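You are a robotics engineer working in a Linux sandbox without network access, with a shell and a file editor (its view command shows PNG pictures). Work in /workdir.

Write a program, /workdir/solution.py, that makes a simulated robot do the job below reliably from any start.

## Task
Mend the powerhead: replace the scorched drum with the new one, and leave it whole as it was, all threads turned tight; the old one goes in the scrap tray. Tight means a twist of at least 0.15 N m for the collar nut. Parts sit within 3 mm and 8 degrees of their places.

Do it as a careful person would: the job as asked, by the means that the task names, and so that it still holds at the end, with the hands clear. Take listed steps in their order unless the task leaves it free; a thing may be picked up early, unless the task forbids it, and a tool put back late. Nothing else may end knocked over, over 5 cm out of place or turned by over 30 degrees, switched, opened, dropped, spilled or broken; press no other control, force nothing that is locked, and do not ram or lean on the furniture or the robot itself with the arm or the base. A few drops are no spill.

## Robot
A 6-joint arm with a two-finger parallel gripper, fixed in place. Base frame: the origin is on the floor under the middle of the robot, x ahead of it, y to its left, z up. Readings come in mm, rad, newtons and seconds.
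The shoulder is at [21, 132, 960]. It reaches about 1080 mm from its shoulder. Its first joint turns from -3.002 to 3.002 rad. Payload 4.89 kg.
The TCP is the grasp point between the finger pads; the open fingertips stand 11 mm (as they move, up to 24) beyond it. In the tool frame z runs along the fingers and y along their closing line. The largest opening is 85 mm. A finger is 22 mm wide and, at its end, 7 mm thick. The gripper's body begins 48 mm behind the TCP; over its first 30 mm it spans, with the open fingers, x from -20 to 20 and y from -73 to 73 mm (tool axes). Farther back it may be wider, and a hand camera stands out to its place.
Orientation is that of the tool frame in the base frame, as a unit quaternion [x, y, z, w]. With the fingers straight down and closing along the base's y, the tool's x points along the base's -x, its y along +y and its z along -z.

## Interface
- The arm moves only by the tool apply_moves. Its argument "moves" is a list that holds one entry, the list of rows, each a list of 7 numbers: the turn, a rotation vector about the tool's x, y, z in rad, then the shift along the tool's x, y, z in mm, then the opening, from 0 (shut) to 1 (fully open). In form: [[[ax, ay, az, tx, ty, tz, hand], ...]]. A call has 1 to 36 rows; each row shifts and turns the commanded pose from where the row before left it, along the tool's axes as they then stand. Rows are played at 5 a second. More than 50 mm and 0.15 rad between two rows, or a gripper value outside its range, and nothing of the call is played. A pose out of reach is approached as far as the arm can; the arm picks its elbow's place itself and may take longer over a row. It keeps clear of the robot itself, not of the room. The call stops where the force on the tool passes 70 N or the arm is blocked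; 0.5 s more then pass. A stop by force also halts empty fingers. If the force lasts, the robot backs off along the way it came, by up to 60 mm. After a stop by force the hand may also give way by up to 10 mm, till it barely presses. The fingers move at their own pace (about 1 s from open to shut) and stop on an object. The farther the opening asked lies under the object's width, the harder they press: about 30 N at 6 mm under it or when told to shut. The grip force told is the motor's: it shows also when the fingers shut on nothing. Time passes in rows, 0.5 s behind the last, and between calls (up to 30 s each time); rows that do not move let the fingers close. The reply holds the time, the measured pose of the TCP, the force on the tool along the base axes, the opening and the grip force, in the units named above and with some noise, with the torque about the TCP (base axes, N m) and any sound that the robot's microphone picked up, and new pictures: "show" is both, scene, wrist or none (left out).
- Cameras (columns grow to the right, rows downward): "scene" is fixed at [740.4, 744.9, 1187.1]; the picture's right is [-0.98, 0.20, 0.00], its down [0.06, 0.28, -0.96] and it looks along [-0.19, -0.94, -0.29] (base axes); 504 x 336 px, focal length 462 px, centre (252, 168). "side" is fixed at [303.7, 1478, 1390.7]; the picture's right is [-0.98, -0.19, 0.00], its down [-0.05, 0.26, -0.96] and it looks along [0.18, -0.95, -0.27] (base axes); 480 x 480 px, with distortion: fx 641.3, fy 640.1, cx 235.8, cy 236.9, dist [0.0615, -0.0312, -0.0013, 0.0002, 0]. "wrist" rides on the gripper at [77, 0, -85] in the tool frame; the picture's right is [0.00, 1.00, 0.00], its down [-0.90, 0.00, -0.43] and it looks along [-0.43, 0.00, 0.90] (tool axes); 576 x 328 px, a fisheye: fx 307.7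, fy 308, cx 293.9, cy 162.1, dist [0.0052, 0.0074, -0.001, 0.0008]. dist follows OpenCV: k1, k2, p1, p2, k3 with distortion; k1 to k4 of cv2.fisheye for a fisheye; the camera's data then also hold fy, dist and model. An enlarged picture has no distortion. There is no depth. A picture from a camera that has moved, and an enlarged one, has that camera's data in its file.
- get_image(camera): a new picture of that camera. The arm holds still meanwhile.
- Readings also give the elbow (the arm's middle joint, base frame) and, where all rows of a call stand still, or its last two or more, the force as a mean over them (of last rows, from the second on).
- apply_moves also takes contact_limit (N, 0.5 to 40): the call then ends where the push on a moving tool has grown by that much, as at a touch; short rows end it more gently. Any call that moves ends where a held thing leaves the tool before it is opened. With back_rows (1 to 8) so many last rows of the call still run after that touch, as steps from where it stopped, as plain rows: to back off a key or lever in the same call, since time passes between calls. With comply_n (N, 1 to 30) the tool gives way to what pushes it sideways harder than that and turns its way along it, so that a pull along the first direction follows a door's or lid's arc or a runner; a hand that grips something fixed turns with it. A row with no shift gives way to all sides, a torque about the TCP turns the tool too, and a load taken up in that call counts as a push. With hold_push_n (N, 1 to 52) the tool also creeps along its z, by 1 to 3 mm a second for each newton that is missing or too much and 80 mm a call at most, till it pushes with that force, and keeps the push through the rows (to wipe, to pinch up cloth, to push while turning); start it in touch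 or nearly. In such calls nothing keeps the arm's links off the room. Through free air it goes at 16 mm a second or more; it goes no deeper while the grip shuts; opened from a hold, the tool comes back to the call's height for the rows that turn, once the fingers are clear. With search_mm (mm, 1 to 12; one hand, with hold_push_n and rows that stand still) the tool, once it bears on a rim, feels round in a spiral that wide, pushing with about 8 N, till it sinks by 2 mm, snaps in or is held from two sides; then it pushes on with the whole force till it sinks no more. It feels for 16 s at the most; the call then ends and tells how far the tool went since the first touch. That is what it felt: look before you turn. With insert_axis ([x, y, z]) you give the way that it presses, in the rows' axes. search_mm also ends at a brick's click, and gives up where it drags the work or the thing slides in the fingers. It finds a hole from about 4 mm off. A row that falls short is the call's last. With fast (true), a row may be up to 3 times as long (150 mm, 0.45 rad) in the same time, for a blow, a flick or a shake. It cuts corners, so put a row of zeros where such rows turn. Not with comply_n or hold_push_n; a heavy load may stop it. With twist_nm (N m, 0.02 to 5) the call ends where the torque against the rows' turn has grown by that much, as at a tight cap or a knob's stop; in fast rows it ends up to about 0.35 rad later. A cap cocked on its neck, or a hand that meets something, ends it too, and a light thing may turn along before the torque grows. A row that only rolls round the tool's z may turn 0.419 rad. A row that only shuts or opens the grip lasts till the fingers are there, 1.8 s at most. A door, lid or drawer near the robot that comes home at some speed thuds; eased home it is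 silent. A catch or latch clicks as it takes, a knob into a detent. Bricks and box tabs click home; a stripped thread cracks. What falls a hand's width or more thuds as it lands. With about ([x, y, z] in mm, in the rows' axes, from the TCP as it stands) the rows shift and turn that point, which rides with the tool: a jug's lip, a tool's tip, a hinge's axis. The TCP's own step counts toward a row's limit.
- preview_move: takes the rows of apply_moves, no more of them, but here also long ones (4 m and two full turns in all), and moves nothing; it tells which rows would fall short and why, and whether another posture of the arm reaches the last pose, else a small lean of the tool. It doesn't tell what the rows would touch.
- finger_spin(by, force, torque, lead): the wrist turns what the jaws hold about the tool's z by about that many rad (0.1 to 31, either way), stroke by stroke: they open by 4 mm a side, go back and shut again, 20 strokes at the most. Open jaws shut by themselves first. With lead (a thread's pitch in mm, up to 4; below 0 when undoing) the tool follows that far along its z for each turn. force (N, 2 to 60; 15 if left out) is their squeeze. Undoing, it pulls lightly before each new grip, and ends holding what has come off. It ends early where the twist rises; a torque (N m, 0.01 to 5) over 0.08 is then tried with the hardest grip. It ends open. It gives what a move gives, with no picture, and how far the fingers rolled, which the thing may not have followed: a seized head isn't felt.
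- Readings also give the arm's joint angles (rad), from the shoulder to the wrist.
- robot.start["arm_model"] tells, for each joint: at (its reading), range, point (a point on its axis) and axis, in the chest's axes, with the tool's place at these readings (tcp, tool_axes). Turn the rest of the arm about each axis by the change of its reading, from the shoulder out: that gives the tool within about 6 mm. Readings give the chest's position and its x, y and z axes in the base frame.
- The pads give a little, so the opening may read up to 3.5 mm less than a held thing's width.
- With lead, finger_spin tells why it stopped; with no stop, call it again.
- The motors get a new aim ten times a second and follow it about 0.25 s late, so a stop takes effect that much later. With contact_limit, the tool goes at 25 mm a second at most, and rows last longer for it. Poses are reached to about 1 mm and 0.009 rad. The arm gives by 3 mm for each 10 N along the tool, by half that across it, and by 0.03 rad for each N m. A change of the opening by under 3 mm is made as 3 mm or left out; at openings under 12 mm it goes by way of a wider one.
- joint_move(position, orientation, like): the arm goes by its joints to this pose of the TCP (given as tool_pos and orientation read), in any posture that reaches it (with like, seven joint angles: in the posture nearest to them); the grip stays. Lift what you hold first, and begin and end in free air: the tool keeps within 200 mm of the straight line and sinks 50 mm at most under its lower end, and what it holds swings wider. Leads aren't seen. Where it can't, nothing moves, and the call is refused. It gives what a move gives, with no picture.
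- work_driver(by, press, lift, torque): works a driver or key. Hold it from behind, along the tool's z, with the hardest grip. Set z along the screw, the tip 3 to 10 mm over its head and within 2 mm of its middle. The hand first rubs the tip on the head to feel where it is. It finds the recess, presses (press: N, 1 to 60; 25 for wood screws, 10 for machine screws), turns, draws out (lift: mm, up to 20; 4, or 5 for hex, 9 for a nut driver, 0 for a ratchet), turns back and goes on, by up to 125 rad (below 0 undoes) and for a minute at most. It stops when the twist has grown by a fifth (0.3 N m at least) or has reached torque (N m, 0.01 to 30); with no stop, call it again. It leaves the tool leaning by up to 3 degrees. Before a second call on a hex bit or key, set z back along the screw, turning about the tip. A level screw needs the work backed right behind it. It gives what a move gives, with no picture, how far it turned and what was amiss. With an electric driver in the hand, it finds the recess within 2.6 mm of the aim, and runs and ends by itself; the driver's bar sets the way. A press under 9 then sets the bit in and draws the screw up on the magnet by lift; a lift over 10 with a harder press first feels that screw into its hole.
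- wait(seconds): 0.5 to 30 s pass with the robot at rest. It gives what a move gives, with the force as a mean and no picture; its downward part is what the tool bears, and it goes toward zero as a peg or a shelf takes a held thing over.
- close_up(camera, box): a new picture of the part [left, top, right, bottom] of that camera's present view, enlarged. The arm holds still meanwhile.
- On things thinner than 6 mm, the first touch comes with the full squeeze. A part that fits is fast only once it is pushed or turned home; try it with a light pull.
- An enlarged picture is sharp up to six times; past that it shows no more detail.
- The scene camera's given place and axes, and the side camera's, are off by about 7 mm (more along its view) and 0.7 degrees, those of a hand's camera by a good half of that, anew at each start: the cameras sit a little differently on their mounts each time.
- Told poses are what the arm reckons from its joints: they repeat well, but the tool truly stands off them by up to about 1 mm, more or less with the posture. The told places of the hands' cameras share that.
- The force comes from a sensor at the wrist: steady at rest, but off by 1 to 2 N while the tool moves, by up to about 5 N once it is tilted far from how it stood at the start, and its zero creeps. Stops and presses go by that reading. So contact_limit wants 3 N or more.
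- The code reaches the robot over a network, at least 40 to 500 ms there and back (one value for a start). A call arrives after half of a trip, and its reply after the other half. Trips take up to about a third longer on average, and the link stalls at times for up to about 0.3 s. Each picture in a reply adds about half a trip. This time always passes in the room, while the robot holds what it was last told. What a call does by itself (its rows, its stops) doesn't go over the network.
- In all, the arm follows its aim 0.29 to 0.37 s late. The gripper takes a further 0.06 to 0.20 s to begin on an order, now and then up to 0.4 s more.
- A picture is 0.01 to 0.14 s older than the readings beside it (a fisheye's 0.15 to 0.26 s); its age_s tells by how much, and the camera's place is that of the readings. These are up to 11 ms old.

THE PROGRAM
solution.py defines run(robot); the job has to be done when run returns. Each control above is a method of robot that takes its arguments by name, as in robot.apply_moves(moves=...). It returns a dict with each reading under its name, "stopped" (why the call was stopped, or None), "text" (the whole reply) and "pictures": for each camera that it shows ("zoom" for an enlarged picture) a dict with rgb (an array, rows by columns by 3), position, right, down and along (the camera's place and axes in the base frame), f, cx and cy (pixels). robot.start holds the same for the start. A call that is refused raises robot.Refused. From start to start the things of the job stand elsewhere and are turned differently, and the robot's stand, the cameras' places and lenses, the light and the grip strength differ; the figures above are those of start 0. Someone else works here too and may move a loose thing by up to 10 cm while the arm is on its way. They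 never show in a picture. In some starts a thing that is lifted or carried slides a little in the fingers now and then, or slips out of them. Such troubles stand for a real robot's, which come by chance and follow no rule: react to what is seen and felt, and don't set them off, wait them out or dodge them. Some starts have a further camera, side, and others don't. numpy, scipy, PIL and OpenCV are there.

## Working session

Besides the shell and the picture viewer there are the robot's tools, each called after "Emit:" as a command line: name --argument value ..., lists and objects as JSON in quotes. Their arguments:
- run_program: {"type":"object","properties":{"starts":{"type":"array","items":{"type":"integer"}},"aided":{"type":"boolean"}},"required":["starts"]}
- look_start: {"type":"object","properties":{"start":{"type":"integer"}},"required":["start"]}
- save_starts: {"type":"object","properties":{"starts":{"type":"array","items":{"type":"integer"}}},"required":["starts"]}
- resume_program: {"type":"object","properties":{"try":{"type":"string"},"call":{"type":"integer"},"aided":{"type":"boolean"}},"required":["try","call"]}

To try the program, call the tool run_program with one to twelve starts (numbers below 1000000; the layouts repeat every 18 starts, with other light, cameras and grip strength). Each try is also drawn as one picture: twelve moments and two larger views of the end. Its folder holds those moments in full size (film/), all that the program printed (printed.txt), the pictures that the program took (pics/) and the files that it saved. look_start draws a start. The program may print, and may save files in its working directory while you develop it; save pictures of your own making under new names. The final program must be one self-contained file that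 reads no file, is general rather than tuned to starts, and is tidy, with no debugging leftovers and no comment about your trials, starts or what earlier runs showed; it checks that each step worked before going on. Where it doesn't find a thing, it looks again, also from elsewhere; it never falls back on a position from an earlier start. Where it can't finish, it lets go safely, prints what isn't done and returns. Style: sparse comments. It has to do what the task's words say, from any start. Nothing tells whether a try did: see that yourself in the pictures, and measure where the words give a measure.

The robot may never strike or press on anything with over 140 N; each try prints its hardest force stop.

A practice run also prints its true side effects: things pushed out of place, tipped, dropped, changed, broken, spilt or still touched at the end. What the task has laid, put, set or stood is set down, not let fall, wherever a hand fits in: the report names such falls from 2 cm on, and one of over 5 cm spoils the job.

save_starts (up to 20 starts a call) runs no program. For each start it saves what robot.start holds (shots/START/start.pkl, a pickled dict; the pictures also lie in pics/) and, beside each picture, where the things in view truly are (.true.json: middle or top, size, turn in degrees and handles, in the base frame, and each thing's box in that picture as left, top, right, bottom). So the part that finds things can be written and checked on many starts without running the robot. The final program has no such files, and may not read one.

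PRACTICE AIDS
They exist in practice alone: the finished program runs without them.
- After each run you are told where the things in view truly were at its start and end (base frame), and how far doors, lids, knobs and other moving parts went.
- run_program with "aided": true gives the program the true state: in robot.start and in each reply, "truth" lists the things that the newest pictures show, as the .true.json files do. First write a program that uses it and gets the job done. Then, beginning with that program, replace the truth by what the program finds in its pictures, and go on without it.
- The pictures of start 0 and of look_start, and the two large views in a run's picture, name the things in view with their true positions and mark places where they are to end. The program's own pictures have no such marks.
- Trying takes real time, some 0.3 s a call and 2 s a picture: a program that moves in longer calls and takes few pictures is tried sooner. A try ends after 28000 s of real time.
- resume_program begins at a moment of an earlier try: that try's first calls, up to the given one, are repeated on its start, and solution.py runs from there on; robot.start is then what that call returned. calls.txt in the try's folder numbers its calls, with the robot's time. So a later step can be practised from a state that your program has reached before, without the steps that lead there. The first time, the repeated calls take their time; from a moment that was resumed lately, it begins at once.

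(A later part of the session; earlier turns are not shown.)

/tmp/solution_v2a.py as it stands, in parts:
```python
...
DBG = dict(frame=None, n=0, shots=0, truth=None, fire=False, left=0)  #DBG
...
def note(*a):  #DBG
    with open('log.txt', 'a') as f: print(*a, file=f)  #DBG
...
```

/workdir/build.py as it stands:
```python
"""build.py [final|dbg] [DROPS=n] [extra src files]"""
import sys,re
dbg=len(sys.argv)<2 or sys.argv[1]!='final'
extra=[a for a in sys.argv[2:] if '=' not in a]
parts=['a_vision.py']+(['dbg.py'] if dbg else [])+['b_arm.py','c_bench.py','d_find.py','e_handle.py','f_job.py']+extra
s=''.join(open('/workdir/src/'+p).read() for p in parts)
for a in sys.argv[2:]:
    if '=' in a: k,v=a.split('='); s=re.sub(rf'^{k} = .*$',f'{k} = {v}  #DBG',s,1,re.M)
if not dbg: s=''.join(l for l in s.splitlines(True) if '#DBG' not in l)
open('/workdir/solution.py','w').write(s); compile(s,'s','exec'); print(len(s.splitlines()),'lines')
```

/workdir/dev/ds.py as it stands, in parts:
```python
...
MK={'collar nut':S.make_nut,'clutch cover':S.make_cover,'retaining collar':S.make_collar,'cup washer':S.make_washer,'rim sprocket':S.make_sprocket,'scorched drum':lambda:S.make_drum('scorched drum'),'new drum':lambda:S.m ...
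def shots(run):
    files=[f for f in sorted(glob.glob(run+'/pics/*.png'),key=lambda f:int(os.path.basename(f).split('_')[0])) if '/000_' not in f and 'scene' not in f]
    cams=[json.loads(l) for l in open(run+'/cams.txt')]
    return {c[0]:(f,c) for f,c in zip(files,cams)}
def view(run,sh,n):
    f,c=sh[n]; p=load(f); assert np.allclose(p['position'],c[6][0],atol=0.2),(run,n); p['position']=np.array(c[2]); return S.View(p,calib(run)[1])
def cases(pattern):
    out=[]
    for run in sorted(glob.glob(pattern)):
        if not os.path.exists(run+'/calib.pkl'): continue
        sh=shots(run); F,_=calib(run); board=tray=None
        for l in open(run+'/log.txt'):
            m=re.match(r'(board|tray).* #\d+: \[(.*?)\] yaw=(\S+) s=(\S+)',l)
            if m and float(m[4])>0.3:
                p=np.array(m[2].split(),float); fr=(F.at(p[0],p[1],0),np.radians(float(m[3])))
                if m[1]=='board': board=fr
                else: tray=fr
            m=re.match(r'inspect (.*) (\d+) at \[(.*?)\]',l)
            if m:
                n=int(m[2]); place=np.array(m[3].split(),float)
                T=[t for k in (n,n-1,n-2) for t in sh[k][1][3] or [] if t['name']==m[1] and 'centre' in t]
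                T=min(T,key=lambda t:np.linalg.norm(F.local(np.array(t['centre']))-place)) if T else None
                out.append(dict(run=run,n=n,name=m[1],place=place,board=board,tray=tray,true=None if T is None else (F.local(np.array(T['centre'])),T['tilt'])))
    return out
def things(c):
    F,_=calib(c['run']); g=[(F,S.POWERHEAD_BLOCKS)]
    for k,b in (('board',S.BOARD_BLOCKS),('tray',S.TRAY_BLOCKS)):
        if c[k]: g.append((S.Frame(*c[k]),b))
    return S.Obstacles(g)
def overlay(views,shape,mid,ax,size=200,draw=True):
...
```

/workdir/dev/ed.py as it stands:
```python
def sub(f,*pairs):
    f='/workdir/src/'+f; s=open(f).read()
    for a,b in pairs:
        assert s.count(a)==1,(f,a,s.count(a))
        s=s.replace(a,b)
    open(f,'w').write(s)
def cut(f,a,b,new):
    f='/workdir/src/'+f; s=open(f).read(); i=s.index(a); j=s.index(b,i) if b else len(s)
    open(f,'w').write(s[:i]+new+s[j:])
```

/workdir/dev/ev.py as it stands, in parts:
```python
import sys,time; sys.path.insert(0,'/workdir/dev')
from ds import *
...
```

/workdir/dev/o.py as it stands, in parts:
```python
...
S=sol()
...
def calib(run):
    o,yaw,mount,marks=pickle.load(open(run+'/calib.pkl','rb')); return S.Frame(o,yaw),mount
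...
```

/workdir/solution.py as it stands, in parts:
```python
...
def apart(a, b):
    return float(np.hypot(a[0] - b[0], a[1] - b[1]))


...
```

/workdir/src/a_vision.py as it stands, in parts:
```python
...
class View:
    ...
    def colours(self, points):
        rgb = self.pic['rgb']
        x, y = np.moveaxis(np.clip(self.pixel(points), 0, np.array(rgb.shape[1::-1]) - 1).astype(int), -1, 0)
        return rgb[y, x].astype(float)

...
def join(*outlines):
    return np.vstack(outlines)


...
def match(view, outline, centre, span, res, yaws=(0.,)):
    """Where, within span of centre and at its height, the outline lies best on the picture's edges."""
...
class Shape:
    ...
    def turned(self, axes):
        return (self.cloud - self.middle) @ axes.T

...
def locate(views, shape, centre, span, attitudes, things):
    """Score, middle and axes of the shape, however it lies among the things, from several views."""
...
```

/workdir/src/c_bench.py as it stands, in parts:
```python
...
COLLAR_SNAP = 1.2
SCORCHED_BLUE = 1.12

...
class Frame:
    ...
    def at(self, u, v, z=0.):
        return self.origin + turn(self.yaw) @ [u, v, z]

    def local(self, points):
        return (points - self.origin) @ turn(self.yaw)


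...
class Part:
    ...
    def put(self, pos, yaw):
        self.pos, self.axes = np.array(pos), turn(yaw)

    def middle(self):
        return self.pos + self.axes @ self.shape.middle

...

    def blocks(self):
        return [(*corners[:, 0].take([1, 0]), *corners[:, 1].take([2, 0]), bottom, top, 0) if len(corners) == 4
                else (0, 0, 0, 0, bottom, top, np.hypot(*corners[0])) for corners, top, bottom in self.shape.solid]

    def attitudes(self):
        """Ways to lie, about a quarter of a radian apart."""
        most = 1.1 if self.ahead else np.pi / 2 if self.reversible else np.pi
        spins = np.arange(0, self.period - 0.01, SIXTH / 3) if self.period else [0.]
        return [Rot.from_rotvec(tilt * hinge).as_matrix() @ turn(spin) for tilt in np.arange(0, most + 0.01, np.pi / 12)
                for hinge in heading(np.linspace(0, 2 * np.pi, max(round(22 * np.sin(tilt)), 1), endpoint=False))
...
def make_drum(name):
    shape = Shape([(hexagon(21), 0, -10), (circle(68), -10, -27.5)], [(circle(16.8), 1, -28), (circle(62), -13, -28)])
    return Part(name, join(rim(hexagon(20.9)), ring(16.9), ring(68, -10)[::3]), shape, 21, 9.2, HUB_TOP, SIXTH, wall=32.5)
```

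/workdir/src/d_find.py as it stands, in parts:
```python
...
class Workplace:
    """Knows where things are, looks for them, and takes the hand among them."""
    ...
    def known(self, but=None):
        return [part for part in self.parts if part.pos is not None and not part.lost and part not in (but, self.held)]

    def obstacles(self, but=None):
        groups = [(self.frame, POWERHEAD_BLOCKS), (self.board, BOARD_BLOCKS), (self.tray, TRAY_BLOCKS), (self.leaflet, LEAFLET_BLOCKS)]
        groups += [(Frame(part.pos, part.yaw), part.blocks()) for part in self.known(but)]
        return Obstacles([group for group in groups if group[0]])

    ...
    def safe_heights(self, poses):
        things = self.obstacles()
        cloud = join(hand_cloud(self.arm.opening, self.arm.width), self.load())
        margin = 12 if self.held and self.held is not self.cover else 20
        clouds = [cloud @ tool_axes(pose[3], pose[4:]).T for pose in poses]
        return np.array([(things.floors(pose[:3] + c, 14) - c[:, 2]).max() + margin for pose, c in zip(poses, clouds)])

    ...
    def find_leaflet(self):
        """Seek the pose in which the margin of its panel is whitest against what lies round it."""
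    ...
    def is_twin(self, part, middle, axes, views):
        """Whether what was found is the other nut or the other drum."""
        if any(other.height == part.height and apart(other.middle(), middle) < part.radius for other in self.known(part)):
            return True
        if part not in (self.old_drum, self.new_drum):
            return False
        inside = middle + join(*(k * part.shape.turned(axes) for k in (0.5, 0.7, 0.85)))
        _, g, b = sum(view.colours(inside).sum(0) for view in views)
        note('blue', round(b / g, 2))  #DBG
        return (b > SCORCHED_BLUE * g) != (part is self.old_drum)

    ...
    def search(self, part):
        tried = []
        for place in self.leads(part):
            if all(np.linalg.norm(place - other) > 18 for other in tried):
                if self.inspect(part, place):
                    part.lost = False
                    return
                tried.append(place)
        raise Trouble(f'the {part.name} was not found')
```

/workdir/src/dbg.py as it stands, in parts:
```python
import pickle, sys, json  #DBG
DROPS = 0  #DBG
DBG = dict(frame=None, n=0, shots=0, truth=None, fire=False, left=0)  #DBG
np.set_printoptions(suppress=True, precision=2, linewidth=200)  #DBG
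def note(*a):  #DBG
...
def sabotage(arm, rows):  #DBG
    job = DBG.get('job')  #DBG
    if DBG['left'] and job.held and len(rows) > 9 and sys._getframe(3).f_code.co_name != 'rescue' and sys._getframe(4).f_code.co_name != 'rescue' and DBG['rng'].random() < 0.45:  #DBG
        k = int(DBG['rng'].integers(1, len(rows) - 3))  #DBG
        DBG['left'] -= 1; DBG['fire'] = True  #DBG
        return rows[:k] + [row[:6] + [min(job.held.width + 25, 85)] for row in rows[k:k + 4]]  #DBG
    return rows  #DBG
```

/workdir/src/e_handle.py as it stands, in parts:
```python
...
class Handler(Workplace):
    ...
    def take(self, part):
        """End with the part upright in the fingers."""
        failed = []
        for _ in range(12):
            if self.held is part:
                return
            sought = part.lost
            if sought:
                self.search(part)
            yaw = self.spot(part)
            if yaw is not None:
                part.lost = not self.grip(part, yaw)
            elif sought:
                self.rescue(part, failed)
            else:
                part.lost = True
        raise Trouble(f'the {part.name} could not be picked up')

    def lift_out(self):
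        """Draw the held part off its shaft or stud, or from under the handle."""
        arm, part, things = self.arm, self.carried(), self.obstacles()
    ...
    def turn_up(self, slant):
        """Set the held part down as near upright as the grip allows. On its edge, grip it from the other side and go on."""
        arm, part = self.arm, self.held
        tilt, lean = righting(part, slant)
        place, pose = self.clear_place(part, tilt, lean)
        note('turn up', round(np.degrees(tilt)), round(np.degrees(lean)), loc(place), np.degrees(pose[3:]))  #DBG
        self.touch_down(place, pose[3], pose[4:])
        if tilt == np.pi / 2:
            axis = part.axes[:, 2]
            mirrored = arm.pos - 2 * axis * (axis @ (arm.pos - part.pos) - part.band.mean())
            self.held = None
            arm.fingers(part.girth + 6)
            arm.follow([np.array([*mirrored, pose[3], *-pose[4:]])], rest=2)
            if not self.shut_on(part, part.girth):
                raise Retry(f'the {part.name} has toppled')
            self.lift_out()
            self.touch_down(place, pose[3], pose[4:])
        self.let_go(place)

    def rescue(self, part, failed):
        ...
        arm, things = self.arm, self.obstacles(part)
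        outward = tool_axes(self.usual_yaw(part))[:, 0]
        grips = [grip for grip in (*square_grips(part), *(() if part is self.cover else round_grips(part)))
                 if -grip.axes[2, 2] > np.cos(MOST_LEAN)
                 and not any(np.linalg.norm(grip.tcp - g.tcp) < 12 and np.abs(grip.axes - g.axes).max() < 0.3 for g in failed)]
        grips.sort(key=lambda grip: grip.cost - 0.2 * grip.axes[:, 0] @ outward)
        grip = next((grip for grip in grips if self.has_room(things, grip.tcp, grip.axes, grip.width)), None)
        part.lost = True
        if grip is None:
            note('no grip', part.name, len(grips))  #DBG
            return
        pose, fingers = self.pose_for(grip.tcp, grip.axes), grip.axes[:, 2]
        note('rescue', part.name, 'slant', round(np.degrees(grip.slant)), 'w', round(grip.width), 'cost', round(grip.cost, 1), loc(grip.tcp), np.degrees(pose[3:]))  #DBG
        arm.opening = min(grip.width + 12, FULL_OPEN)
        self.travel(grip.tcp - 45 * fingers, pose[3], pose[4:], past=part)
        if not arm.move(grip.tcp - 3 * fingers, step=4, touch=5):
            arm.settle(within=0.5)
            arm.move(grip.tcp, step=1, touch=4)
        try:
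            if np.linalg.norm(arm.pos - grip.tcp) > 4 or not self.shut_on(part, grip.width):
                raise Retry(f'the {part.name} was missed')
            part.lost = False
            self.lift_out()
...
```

```bash
cd /workdir && cat > /tmp/e.py <<'EOF'
import sys; sys.path.insert(0,'/workdir/dev')
from ed import *
sub('e_handle.py',("""        part.lost = True
        if grip is None:
            note('no grip', part.name, len(grips))  #DBG
            return
""","""        if grip is None:
            note('no grip', part.name, len(grips))  #DBG
            part.lost = True
            return
"""),(", pose[4:], past=part)",", pose[4:])"),("""            part.lost = False
            self.lift_out()
            self.turn_up""","""            self.lift_out()
            self.turn_up"""))
sub('c_bench.py',("""    def blocks(self):
        return [(*corners[:, 0].take([1, 0]), *corners[:, 1].take([2, 0]), bottom, top, 0) if len(corners) == 4
                else (0, 0, 0, 0, bottom, top, np.hypot(*corners[0])) for corners, top, bottom in self.shape.solid]
""","""    def blocks(self):
        \"\"\"A frame, and blocks in it that enclose the part.\"\"\"
        if not self.upright:
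            cloud = self.cloud() - self.pos
            return Frame(self.pos, 0.), [(*np.ravel([cloud.min(0), cloud.max(0)], 'F'), 0)]
        return Frame(self.pos, self.yaw), [
            (*corners[:, 0].take([1, 0]), *corners[:, 1].take([2, 0]), bottom, top, 0) if len(corners) == 4
            else (0, 0, 0, 0, bottom, top, np.hypot(*corners[0])) for corners, top, bottom in self.shape.solid]
"""))
sub('d_find.py',("[(Frame(part.pos, part.yaw), part.blocks()) for part in self.known(but)]","[part.blocks() for part in self.known(but)]"))
EOF
python3 /tmp/e.py && python3 build.py && cat dev/o.py dev/t1.py dev/t2.py dev/ev.py; ls runs | tail -30; ls shots | head -30; ls runs/020_start4 runs/020_start4/pics | head -60
```

```text
1660 lines
"""dev helpers: S = the solution's namespace, ortho views in the powerhead frame"""
import numpy as np, cv2, json, glob, sys, pickle, os
import types
def sol():
    m=types.ModuleType('S'); sys.modules['S']=m
    src=''.join(open('/workdir/src/'+p).read() for p in sorted(os.listdir('/workdir/src')) if p[1]=='_' and p.endswith('.py'))
    m.DBG={}; exec(compile(''.join(l if '#DBG' not in l or 'alts' in l else '\n' for l in src.splitlines(True)),'S','exec'),m.__dict__); return m
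S=sol()
def load(f):
    if not f.endswith('.png'): f=glob.glob(f+'*.png')[0]
    c=json.load(open(f[:-4]+'.json'))
    for k in ('position','right','down','along','dist'):
        if k in c: c[k]=np.array(c[k],float)
    c['rgb']=cv2.imread(f)[...,::-1].copy(); return c
def calib(run):
    o,yaw,mount,marks=pickle.load(open(run+'/calib.pkl','rb')); return S.Frame(o,yaw),mount
def ortho(run,name,u0,u1,v0,v1,z,s=4,grid=10):
    F,mount=calib(run); c=load(run+'/pics/'+name); V=S.View(c,mount)
    uu,vv=np.meshgrid(np.arange(u0,u1,1/s),np.arange(v1,v0,-1/s))
    P=F.origin+np.stack([uu,vv,np.full(uu.shape,z)],-1)@S.turn(F.yaw).T
    q=V.pixel(P).astype(np.float32)-0.5
    im=cv2.remap(c['rgb'],q[...,0],q[...,1],cv2.INTER_CUBIC)[...,::-1].copy()
    if grid:
        for u in range(int(np.ceil(u0/grid))*grid,int(u1),grid):
            x=int((u-u0)*s); cv2.putText(im,str(u),(x-8,10),0,0.33,(0,255,255),1)
            for v in range(int(np.ceil(v0/grid))*grid,int(v1),grid):
                y=int((v1-v)*s); cv2.drawMarker(im,(x,y),(0,255,0),cv2.MARKER_CROSS,4)
        for v in range(int(np.ceil(v0/grid))*grid,int(v1),grid):
            cv2.putText(im,str(v),(0,int((v1-v)*s)+4),0,0.33,(0,255,255),1)
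    return im
import sys,time; sys.path.insert(0,'dev')
from o import *
np.set_printoptions(suppress=True,precision=2,linewidth=200)
t=time.time()
parts=[S.make_nut(),S.make_cover(),S.make_collar(),S.make_washer(),S.make_sprocket(),S.make_drum('d')]
print('make',time.time()-t)
for p in parts:
    print(p.name,p.height,round(p.radius,1),round(p.shape.size,1),p.shape.middle,len(p.shape.cloud),len(p.shape.edges),len(p.attitudes()),np.round(p.blocks(),1).tolist())
st=pickle.load(open('shots/0/start.pkl','rb'))
class R: start=st; Refused=Exception
J=S.Job(R)
F,mount=calib('runs/011_start0'); J.frame=F
J.nuts[0].put(F.at(77,0,145),0.3); J.nuts[1].put(F.at(125,0,145),0.1); J.cover.put(F.at(*S.BLOCK),F.yaw)
for p in (J.collar,J.washer,J.sprocket,J.old_drum): p.put(F.at(0,0,p.seat),F.yaw)
print('front',np.degrees(J.front))
for p in [J.nuts[1],J.nuts[0],J.cover,J.collar,J.washer,J.sprocket,J.old_drum]:
    t=time.time(); y=J.plain_yaw(p); print(p.name,None if y is None else np.degrees(y),round(time.time()-t,2)); p.pos=None
import sys,time; sys.path.insert(0,'dev')
from o import *
np.set_printoptions(suppress=True,precision=2,linewidth=200)
def go(run,names,part,uvz):
    F,mount=calib(run)
    views=[S.View(load(run+'/pics/'+n),mount) for n in names]
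    t=time.time()
    s,mid,ax=S.locate(views,part.shape,F.at(*uvz),30+part.shape.size/4,part.attitudes())
    print(part.name,round(s,2),F.local(mid),'axis',ax[:,2]@S.turn(F.yaw),'tilt',np.degrees(np.arccos(ax[2,2])),round(time.time()-t,1))
    ims=[]
    for v in views:
        im=v.pic['rgb'][...,::-1].copy()
        pts,_=part.shape.showing(ax,v.pos-mid)
        q=v.pixel(pts+mid); c=q.mean(0); h=max(np.abs(q-c).max()*1.8,20); k=150/h
        im=cv2.warpAffine(im,np.array([[k,0,150-k*(c[0]-.5)],[0,k,150-k*(c[1]-.5)]]),(300,300),flags=cv2.INTER_CUBIC)
        for p in (q-c)*k+150: cv2.circle(im,(int(p[0]),int(p[1])),1,(0,0,255),-1)
        ims.append(im)
    return np.hstack(ims)
if __name__=='__main__':
    a=go('runs/011_start3',['062_zoom.png','066_wrist.png','073_wrist.png'],S.make_nut(),(290,-45,16))
    b=go('runs/011_start5',['214_wrist.png','216_wrist.png','218_wrist.png'],S.make_drum('d'),(-200,155,15))
    cv2.imwrite('/tmp/m.png',np.vstack([a,b]))
import sys,time; sys.path.insert(0,'/workdir/dev')
from ds import *
from multiprocessing import Pool
cv2.setNumThreads(1)
def one(c):
    sh=shots(c['run']); F,_=calib(c['run']); n=c['n']; V=[view(c['run'],sh,k) for k in (n-2,n-1,n)]
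    P=MK[c['name']](); t=time.time(); span=30+P.shape.size/4
    s,mid,ax=S.locate(V,P.shape,F.at(*c['place']),span,P.attitudes(),things(c))
    tilt=np.degrees(np.arccos(ax[2,2])); T=c['true']
    there=T is not None and np.abs(T[0]-c['place']).max()<span
    err=np.linalg.norm(F.local(mid)-T[0]) if T else 99; tt=min(T[1],180-T[1]) if T and P.reversible else T and T[1]
    if P.reversible: tilt=min(tilt,180-tilt)
    ok=err<3+P.shape.size/12 and abs(tilt-tt)<9
    return f"{c['run'][5:]}#{n} {c['name']:9} {'THERE' if there else 'no   '} {'ok ' if ok else 'BAD' if there else '   '} s={s:.2f} err={err:.1f} tilt={tilt:.0f}/{T and T[1]} {[(float(a),b) for a,b in S.DBG['alts']]} {time.time()-t:.0f}s"
if __name__=='__main__':
    C=[c for p in sys.argv[1].split(',') for c in cases('runs/'+p+'*')]
    if len(sys.argv)>2: exec(sys.argv[2])
    seen=set(); D=[]
    for c in C:
        key=(c['run'],c['name'],tuple(np.round(c['place']/12)),c['true'] and c['true'][1])
        if key not in seen: seen.add(key); D.append(c)
    with Pool(2) as p:
        for r in p.imap(one,D): print(r,flush=True)
011_start3
011_start4
011_start5
011_start6
011_start7
011_start8
011_start9
012_start0
013_start0
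013_start3
014_start0
014_start3
015_start0
015_start3
016_start0
017_start0
018_start0
019_start0
020_start12
020_start13
020_start14
020_start15
020_start16
020_start2
020_start4
020_start5
020_start6
020_start7
020_start8
020_start9
0
1
10
11
12
13
14
15
16
17
2
3
4
5
6
7
8
9
runs/020_start4:
calib.pkl
calls.txt
cams.txt
film
film.png
log.txt
pics
printed.txt
solution.py

runs/020_start4/pics:
000_scene.json
000_scene.png
000_side.json
000_side.png
000_wrist.json
000_wrist.png
002_wrist.json
002_wrist.png
012_zoom.json
012_zoom.png
015_zoom.json
015_zoom.png
017_zoom.json
017_zoom.png
020_zoom.json
020_zoom.png
022_zoom.json
022_zoom.png
025_wrist.json
025_wrist.png
027_wrist.json
027_wrist.png
030_wrist.json
030_wrist.png
032_wrist.json
032_wrist.png
035_wrist.json
035_wrist.png
037_wrist.json
037_wrist.png
040_zoom.json
040_zoom.png
046_zoom.json
046_zoom.png
072_zoom.json
072_zoom.png
077_zoom.json
077_zoom.png
101_zoom.json
101_zoom.png
106_zoom.json
106_zoom.png
115_wrist.json
115_wrist.png
117_wrist.json
117_wrist.png
119_wrist.json
119_wrist.png
```

```bash
cd /workdir && cat > dev/t5.py <<'EOF'
import sys,time; sys.path.insert(0,'/workdir/dev')
from ds import *
for run in sorted(glob.glob('runs/020_start*')):
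    sh=shots(run); F,mount=calib(run)
    ks=[k for k in sorted(sh) if 'wrist' in sh[k][0]]
    ks=[k for k in ks if k>=7][:6]
    J=S.Workplace.__new__(S.Workplace); J.frame=F; J.leaflet=None
    V=[view(run,sh,k) for k in ks]
    V.sort(key=lambda v:F.local(v.pos)[0])
    J.earlier={st:[v] for st,v in zip(S.STATIONS,V)}
    got=[]
    ob=S.best
    S.best=lambda f:(got.append(ob(f)),got[-1])[1]
    t=time.time(); J.find_leaflet(); S.best=ob
    T=[t for k in sh for t in sh[k][1][3] or [] if 'leaflet' in t['name'] and 'centre' in t]
    fit=got[-1]
    s=''
    if T:
        c=F.local(np.array(T[0]['centre'])); 
        cen=S.Frame(fit.pos,fit.yaw).at(0,96.5)
        s=f"true c {c[:2]} yaw {T[0]['yaw']:.0f} | found c {F.local(cen)[:2]}"
    print(run[5:],[round(F.local(v.pos)[0]) for v in V],F.local(fit.pos)[:2],round(np.degrees(fit.yaw-F.yaw)),round(np.degrees(fit.yaw)),round(fit.score,2),s,round(time.time()-t,1))
EOF
python3 dev/t5.py
```

```text
020_start12 [-269, -118, 31, 182, 332, 482] [ 83. 118.] -14 211 0.55 true c [102.2 216. ] yaw -149 | found c [105.9 211.7] 3.2
020_start13 [-268, -119, 31, 182, 332, 482] [-15. 190.] -2 223 0.69 true c [-12.  285.1] yaw -136 | found c [-12.1 286.5] 2.4
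020_start14 [-270, -119, 31, 181, 331, 480] [104. 166.] 2 227 0.74 true c [101.8 259.8] yaw -132 | found c [101.1 262.5] 1.6
020_start15 [-269, -119, 31, 181, 331, 481] [104. 124.] 5 230 0.37 true c [ 95.9 212.2] yaw -128 | found c [ 95.3 220.1] 2.2
020_start16 [-271, -120, 28, 179, 330, 480] [ 69. 136.] -19 206 0.6 true c [100.2 224.7] yaw -152 | found c [100.3 227.3] 1.8
020_start2 [-275, -125, 25, 175, 325, 475] [ 83. 124.] -9 216 0.53 true c [ 96.3 218.1] yaw -143 | found c [ 97.4 219.4] 3.1
020_start4 [-273, -122, 28, 178, 328, 477] [104. 130.] -5 220 0.55 true c [112.5 226.1] yaw -139 | found c [112.7 226.1] 1.6
020_start5 [-268, -118, 32, 183, 333, 483] [-43. 178.] 0 225 0.55 true c [-41.1 274.1] yaw -133 | found c [-43.  274.5] 2.0
020_start6 [-270, -120, 30, 179, 330, 480] [125. 100.] -5 220 0.45 true c [132.2 196.6] yaw -139 | found c [133.7 196.1] 1.6
020_start7 [-266, -115, 35, 185, 335, 485] [ 97. 160.] -5 220 0.69 true c [104.1 256.7] yaw -140 | found c [105.7 256.1] 2.6
020_start8 [-269, -119, 32, 181, 331, 481] [ 76. 118.] -2 223 0.45 true c [ 79.8 212.5] yaw -136 | found c [ 78.9 214.5] 1.7
020_start9 [-266, -117, 33, 183, 333, 483] [-36. 190.] -3 222 0.68 true c [-30.3 284.4] yaw -139 | found c [-30.2 286.3] 2.4
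```

```bash
cd /workdir && cat > dev/t6.py <<'EOF'
import sys,time; sys.path.insert(0,'/workdir/dev')
from ds import *
ims=[]
for run in sorted(glob.glob('runs/020_start*')):
    sh=shots(run); F,mount=calib(run); row=[]
    for l in open(run+'/log.txt'):
        m=re.match(r'(spot|in tray|fitted) ?(scorched drum|new drum)?.* #(\d+): \[(.*?)\] yaw=(\S+) s=(\S+)',l)
        if m and (m[2] or m[1]=='in tray') and float(m[6])>0.45:
            P=S.make_drum('d'); P.put(F.at(*np.array(m[4].split(),float)),0.)
            v=view(run,sh,int(m[3]))
            inside=P.middle()+S.join(*(k*P.shape.turned(P.axes) for k in (0.5,0.7,0.85)))
            r,g,b=v.colours(inside).mean(0)
            row.append(f"{(m[2] or 'tray')[:4]} {r:.0f},{g:.0f},{b:.0f}={b/g:.2f}")
    print(run[5:],' | '.join(row))
EOF
python3 dev/t6.py
```

```text
020_start12 scor 63,62,76=1.22 | tray 47,48,67=1.38 | new  116,109,98=0.89
020_start13 scor 75,72,84=1.17 | tray 51,50,65=1.30 | new  121,111,95=0.86 | new  126,114,96=0.84 | tray 48,48,62=1.30
020_start14 scor 67,69,84=1.21 | tray 49,53,72=1.37 | new  135,134,122=0.91 | new  124,121,106=0.88 | tray 58,63,85=1.35
020_start15 scor 66,58,65=1.11 | tray 41,38,48=1.27 | new  115,98,80=0.82 | new  100,83,65=0.78
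020_start16 
020_start2 scor 78,76,93=1.22 | tray 53,54,74=1.38 | new  126,117,106=0.90 | new  130,119,105=0.88 | tray 65,66,91=1.37
020_start4 scor 72,73,93=1.26
020_start5 scor 70,64,74=1.15 | tray 46,44,57=1.29 | new  135,117,96=0.82 | new  134,116,95=0.82
020_start6 scor 77,74,87=1.17 | tray 46,46,60=1.32 | new  126,117,101=0.86 | new  127,116,97=0.84 | tray 47,48,63=1.33
020_start7 scor 68,65,79=1.22 | tray 50,49,67=1.35 | new  108,98,86=0.88 | new  114,102,89=0.87
020_start8 scor 84,79,96=1.21 | tray 61,60,81=1.35 | new  141,129,116=0.90 | new  139,125,108=0.87 | tray 69,68,91=1.34
020_start9 scor 72,71,88=1.23 | tray 40,41,58=1.40 | new  110,105,96=0.91 | new  116,109,95=0.87 | tray 40,42,58=1.40
```

```bash
cd /workdir && cat > dev/t7.py <<'EOF'
import sys,time; sys.path.insert(0,'/workdir/dev')
from ds import *
ims=[]
for c in cases('runs/020_start*'):
    if 'drum' not in c['name'] or c['true'] is None or np.abs(c['true'][0]-c['place']).max()>38: continue
    sh=shots(c['run']); F,_=calib(c['run']); n=c['n']; V=[view(c['run'],sh,k) for k in (n-2,n-1,n)]
    P=MK[c['name']]()
    s,mid,ax=S.locate(V,P.shape,F.at(*c['place']),30+P.shape.size/4,P.attitudes(),things(c))
    inside=mid+S.join(*(k*P.shape.turned(ax) for k in (0.5,0.7,0.85)))
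    r,g,b=sum(v.colours(inside).mean(0) for v in V)/3
    print(c['run'],n,c['name'],round(s,2),F.local(mid),c['true'],f"{r:.0f},{g:.0f},{b:.0f}={b/g:.2f}",flush=True)
    ims.append(overlay(V,P.shape,mid,ax,160))
cv2.imwrite('/tmp/m.png',np.vstack([np.hstack(ims[i:i+2]+[np.zeros_like(ims[0])]*(2-len(ims[i:i+2]))) for i in range(0,len(ims),2)]))
EOF
python3 dev/t7.py
```

```text
Traceback (most recent call last):
  File "/workdir/dev/t7.py", line 13, in <module>
    cv2.imwrite('/tmp/m.png',np.vstack([np.hstack(ims[i:i+2]+[np.zeros_like(ims[0])]*(2-len(ims[i:i+2]))) for i in range(0,len(ims),2)]))
                             ~~~~~~~~~^^^^^^^^^^^^^^^^^^^^^^^^^^^^^^^^^^^^^^^^^^^^^^^^^^^^^^^^^^^^^^^^^^^^^^^^^^^^^^^^^^^^^^^^^^^^^^^^^^
ValueError: need at least one array to concatenate
```

View /tmp/m.png

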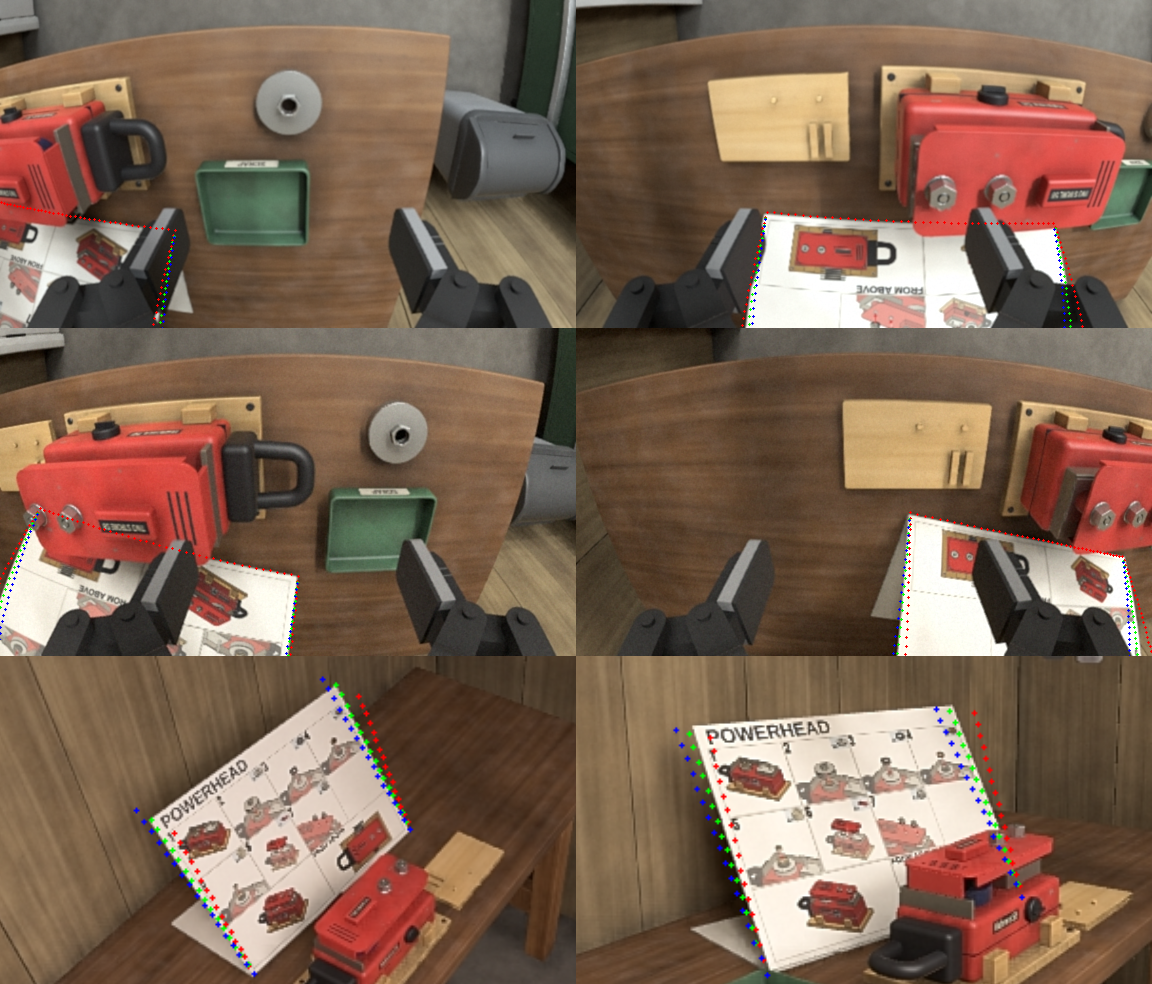

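```bash
cd /workdir && grep -h "^inspect" runs/020_start*/log.txt | cut -c1-170 | awk '{k=$2$3; if (c[k]++<4) print}'; python3 - <<'EOF'
import sys; sys.path.insert(0,'/workdir/dev')
from ds import *
for c in cases('runs/020_start*'):
    if 'drum' in c['name']: print(c['run'],c['n'],c['name'],c['place'],c['true'])
EOF
```

```text
inspect new drum 37 at [-117.   -18.4   13.8] s=0.34 [-107.2    3.9   36.8] tilt 172 T[-244.9  -57.6   14.6] y72 t180 z[720.0, 747.0]
inspect new drum 41 at [-14.3 -10.2 126.2] s=0.44 [ 0.7  0.5 97.4] tilt 177 T[-244.9  -57.6   14.6] y72 t180 z[720.0, 747.0]
inspect new drum 44 at [  0.7   0.5 113.8] s=0.43 [ 0.3  0.6 97.8] tilt 178 T[-244.9  -57.6   14.6] y72 t180 z[720.0, 747.0]
inspect new drum 47 at [  0.3   0.6 113.8] s=0.45 [ 0.7  0.3 96.7] tilt 176 T[-244.9  -57.6   14.6] y72 t180 z[720.0, 747.0]
inspect collar nut 61 at [256.9  15.5  16.5] s=0.21 [253.5  27.5   0.7] tilt 84 T[332.5  23.3  16.5] y165 t0 z[730.0, 743.0] T[404.1 -31.    6.5] y164 t0 z[720.0, 733.0]
inspect collar nut 65 at [331.7  26.3  16. ] s=0.44 [333.   26.    9.9] tilt 154 T[332.5  23.3  16.5] y165 t0 z[730.0, 743.0] T[404.1 -31.    6.5] y164 t0 z[720.0, 733.0]
inspect collar nut 68 at [333.   26.   16.5] s=0.45 [333.6  26.5   9.7] tilt 157 T[332.5  24.7  16.5] y160 t0 z[730.0, 743.0] T[404.1 -31.    6.5] y164 t0 z[720.0, 733.0]
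inspect collar nut 71 at [333.6  26.5  16.5] s=0.44 [333.3  27.   10. ] tilt 156 T[332.5  24.7  16.5] y153 t0 z[730.0, 743.0] T[404.1 -31.    6.5] y164 t0 z[720.0, 733.0]
inspect cup washer 28 at [223.1   7.6  20.8] s=0.71 [200.4   7.6  12.5] tilt 178 T[200.4   8.3  12.9] y-139 t0 z[730.0, 736.0]
inspect cup washer 31 at [200.4   7.6  12.8] s=0.65 [200.5   7.5  13.2] tilt 178 T[200.4   8.3  12.9] y-139 t0 z[730.0, 736.0]
inspect scorched drum 32 at [-118.8   43.    13.8] s=0.34 [-110.     1.    42.1] tilt 157 T[ 58.4 107.9  14.9] y-2 t168 z[712.0, 759.0]
inspect scorched drum 36 at [-12.8 -11.3 123.3] s=0.41 [-0.3 -0.1 98. ] tilt 177 T[ 58.4 107.9  14.9] y-2 t168 z[712.0, 759.0]
inspect scorched drum 39 at [ -0.3  -0.1 113.8] s=0.44 [ 0.4 -0.  97.6] tilt 177 T[ 58.4 107.9  14.9] y-2 t168 z[712.0, 759.0]
inspect scorched drum 42 at [  0.4  -0.  113.8] s=0.43 [ 0.8  5.9 83.7] tilt 166 T[ 58.4 107.9  14.9] y-2 t168 z[712.0, 759.0]
runs/020_start12 37 new drum [-117.   -18.4   13.8] (array([-244.9,  -57.6,   14.6]), 180)
runs/020_start12 41 new drum [-14.3 -10.2 126.2] (array([-244.9,  -57.6,   14.6]), 180)
runs/020_start12 44 new drum [  0.7   0.5 113.8] (array([-244.9,  -57.6,   14.6]), 180)
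runs/020_start12 47 new drum [  0.3   0.6 113.8] (array([-244.9,  -57.6,   14.6]), 180)
runs/020_start12 50 new drum [  0.7   0.3 113.8] (array([-244.9,  -57.6,   14.6]), 180)
runs/020_start12 53 new drum [  0.7   0.5 113.8] (array([-244.9,  -57.6,   14.6]), 180)
runs/020_start12 56 new drum [  0.6   0.3 113.8] (array([-244.9,  -57.6,   14.6]), 180)
runs/020_start12 59 new drum [  0.9   0.5 113.8] (array([-244.9,  -57.6,   14.6]), 180)
runs/020_start12 62 new drum [  1.1   0.5 113.8] (array([-244.9,  -57.6,   14.6]), 180)
runs/020_start12 65 new drum [  0.2   0.8 113.8] (array([-244.9,  -57.6,   14.6]), 180)
runs/020_start4 32 scorched drum [-118.8   43.    13.8] (array([ 58.4, 107.9,  14.9]), 168)
runs/020_start4 36 scorched drum [-12.8 -11.3 123.3] (array([ 58.4, 107.9,  14.9]), 168)
runs/020_start4 39 scorched drum [ -0.3  -0.1 113.8] (array([ 58.4, 107.9,  14.9]), 168)
runs/020_start4 42 scorched drum [  0.4  -0.  113.8] (array([ 58.4, 107.9,  14.9]), 168)
```

```bash
cd /workdir && cat > /tmp/e.py <<'EOF'
import sys; sys.path.insert(0,'/workdir/dev')
from ed import *
sub('c_bench.py',("SCORCHED_BLUE = 1.12","SCORCHED_BLUE = 1.01"))
sub('dbg.py',("DROPS = 0  #DBG\n","DROPS = 0  #DBG\nONLY = ''  #DBG\n"),
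("len(rows) > 9 and sys._getframe(3).f_code.co_name != 'rescue' and sys._getframe(4).f_code.co_name != 'rescue' and DBG['rng'].random() < 0.45:",
 "len(rows) > 7 and ONLY in job.held.name and not any(sys._getframe(k).f_code.co_name in ('rescue', 'turn_up') for k in (2, 3, 4, 5)) and DBG['rng'].random() < (0.75 if ONLY else 0.45):"))
sub('d_find.py',("""        if any(other.height == part.height and apart(other.middle(), middle) < part.radius for other in self.known(part)):
            return True
        if part not in (self.old_drum, self.new_drum):
            return False
""","""        if part not in (self.old_drum, self.new_drum):
            return any(other in self.nuts and np.linalg.norm(other.middle() - middle) < 10 for other in self.known(part))
"""))
EOF
python3 /tmp/e.py && python3 build.py dbg DROPS=3 "ONLY='drum'" && grep -n "^DROPS\|^ONLY" solution.py
```

```text
1659 lines
348:DROPS = 3  #DBG
349:ONLY = 'drum'  #DBG/workdir/build.py:8: DeprecationWarning: 'count' is passed as positional argument
  if '=' in a: k,v=a.split('='); s=re.sub(rf'^{k} = .*$',f'{k} = {v}  #DBG',s,1,re.M)
```

Emit:
run_program --starts '[0,1,3,10]' --aided true

```text
start 0: the program ran to its end; ended at 1156 s after 549 calls; force stops 0; side effects: none; picture: runs/021_start0/film.png
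truly, at the start (base frame, mm): new drum middle [746.0, -3.0, 734.0], turned 161.0 degrees; clutch cover middle [586.0, -241.0, 846.0], turned -135.0 degrees; collar nut middle [564.0, -263.0, 859.0], turned -135.0 degrees; collar nut middle [530.0, -297.0, 859.0], turned -135.0 degrees; scorched drum middle [619.0, -209.0, 821.0], turned -135.0 degrees; scrap tray top [841.0, -113.0, 724.0], turned -135.0 degrees
truly, at the end (base frame, mm): new drum middle [619.0, -208.0, 821.0], turned 165.0 degrees; clutch cover middle [586.0, -242.0, 846.0], turned -135.0 degrees; collar nut middle [564.0, -263.0, 859.0], turned -45.0 degrees; collar nut middle [530.0, -297.0, 859.0], turned -52.0 degrees; scorched drum middle [873.0, -90.0, 738.0], turned 165.0 degrees; scrap tray top [873.0, -90.0, 724.0], turned -143.0 degrees; scrap tray middle [873.0, -90.0, 734.0], turned -143.0 degrees
Done: the new drum is fitted, both nuts are tight, and the scorched drum is in the tray.

start 1: the program ran to its end; ended at 1170 s after 501 calls; force stops 0; side effects: none; picture: runs/021_start1/film.png
truly, at the start (base frame, mm): new drum middle [741.0, -234.0, 734.0], turned 43.0 degrees; clutch cover middle [586.0, -453.0, 846.0], turned -135.0 degrees; collar nut middle [564.0, -475.0, 859.0], turned -135.0 degrees; collar nut middle [531.0, -509.0, 859.0], turned -135.0 degrees; scorched drum middle [619.0, -420.0, 821.0], turned -135.0 degrees; scrap tray top [842.0, -325.0, 724.0], turned -135.0 degrees; clutch parts board middle [410.0, -608.0, 729.0], turned -135.0 degrees
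truly, at the end (base frame, mm): new drum middle [619.0, -421.0, 821.0], turned 45.0 degrees; clutch cover middle [586.0, -454.0, 846.0], turned -135.0 degrees; collar nut middle [564.0, -475.0, 859.0], turned -59.0 degrees; collar nut middle [531.0, -509.0, 859.0], turned -64.0 degrees; scorched drum middle [839.0, -327.0, 738.0], turned 45.0 degrees; scrap tray top [842.0, -325.0, 724.0], turned -135.0 degrees; scrap tray middle [842.0, -325.0, 734.0], turned -135.0 degrees; clutch leaflet middle [834.0, -604.0, 853.0], turned -136.0 degrees
Done: the new drum is fitted, both nuts are tight, and the scorched drum is in the tray.

start 3: the program ran to its end; ended at 1244 s after 585 calls; force stops 0; side effects: none; picture: runs/021_start3/film.png
truly, at the start (base frame, mm): new drum middle [699.0, -153.0, 734.0], turned 22.0 degrees; rim sprocket middle [619.0, -350.0, 829.0], turned -135.0 degrees; clutch cover middle [586.0, -382.0, 846.0], turned -135.0 degrees; collar nut middle [564.0, -404.0, 859.0], turned -135.0 degrees; collar nut middle [531.0, -438.0, 859.0], turned -135.0 degrees; scorched drum middle [619.0, -350.0, 821.0], turned -135.0 degrees; scrap tray top [834.0, -217.0, 724.0], turned -52.0 degrees
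truly, at the end (base frame, mm): new drum middle [619.0, -350.0, 821.0], turned 105.0 degrees; rim sprocket middle [619.0, -350.0, 829.0], turned -130.0 degrees; clutch cover middle [587.0, -383.0, 846.0], turned -135.0 degrees; collar nut middle [564.0, -404.0, 859.0], turned -55.0 degrees; collar nut middle [531.0, -438.0, 859.0], turned -61.0 degrees; scorched drum middle [834.0, -216.0, 738.0], turned -135.0 degrees; scrap tray top [834.0, -217.0, 724.0], turned -52.0 degrees; scrap tray middle [834.0, -217.0, 734.0], turned -52.0 degrees; clutch leaflet middle [723.0, -516.0, 853.0], turned -134.0 degrees
Done: the new drum is fitted, both nuts are tight, and the scorched drum is in the tray.

start 10: the program ran to its end; ended at 1251 s after 563 calls; force stops 0; side effects: none; picture: runs/021_start10/film.png
truly, at the start (base frame, mm): new drum middle [715.0, -130.0, 734.0], turned -179.0 degrees; clutch cover middle [586.0, -312.0, 846.0], turned -135.0 degrees; collar nut middle [564.0, -334.0, 859.0], turned -135.0 degrees; collar nut middle [530.0, -367.0, 859.0], turned -135.0 degrees; scorched drum middle [619.0, -279.0, 821.0], turned -135.0 degrees; scrap tray top [842.0, -184.0, 724.0], turned -135.0 degrees; clutch parts board middle [410.0, -467.0, 729.0], turned -135.0 degrees
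truly, at the end (base frame, mm): new drum middle [619.0, -279.0, 821.0], turned -134.0 degrees; clutch cover middle [587.0, -312.0, 846.0], turned -135.0 degrees; collar nut middle [564.0, -334.0, 859.0], turned -49.0 degrees; collar nut middle [530.0, -367.0, 859.0], turned -58.0 degrees; scorched drum middle [842.0, -182.0, 738.0], turned 165.0 degrees; scrap tray top [842.0, -183.0, 724.0], turned -135.0 degrees; scrap tray middle [842.0, -183.0, 734.0], turned -135.0 degrees
Done: the new drum is fitted, both nuts are tight, and the scorched drum is in the tray.
```

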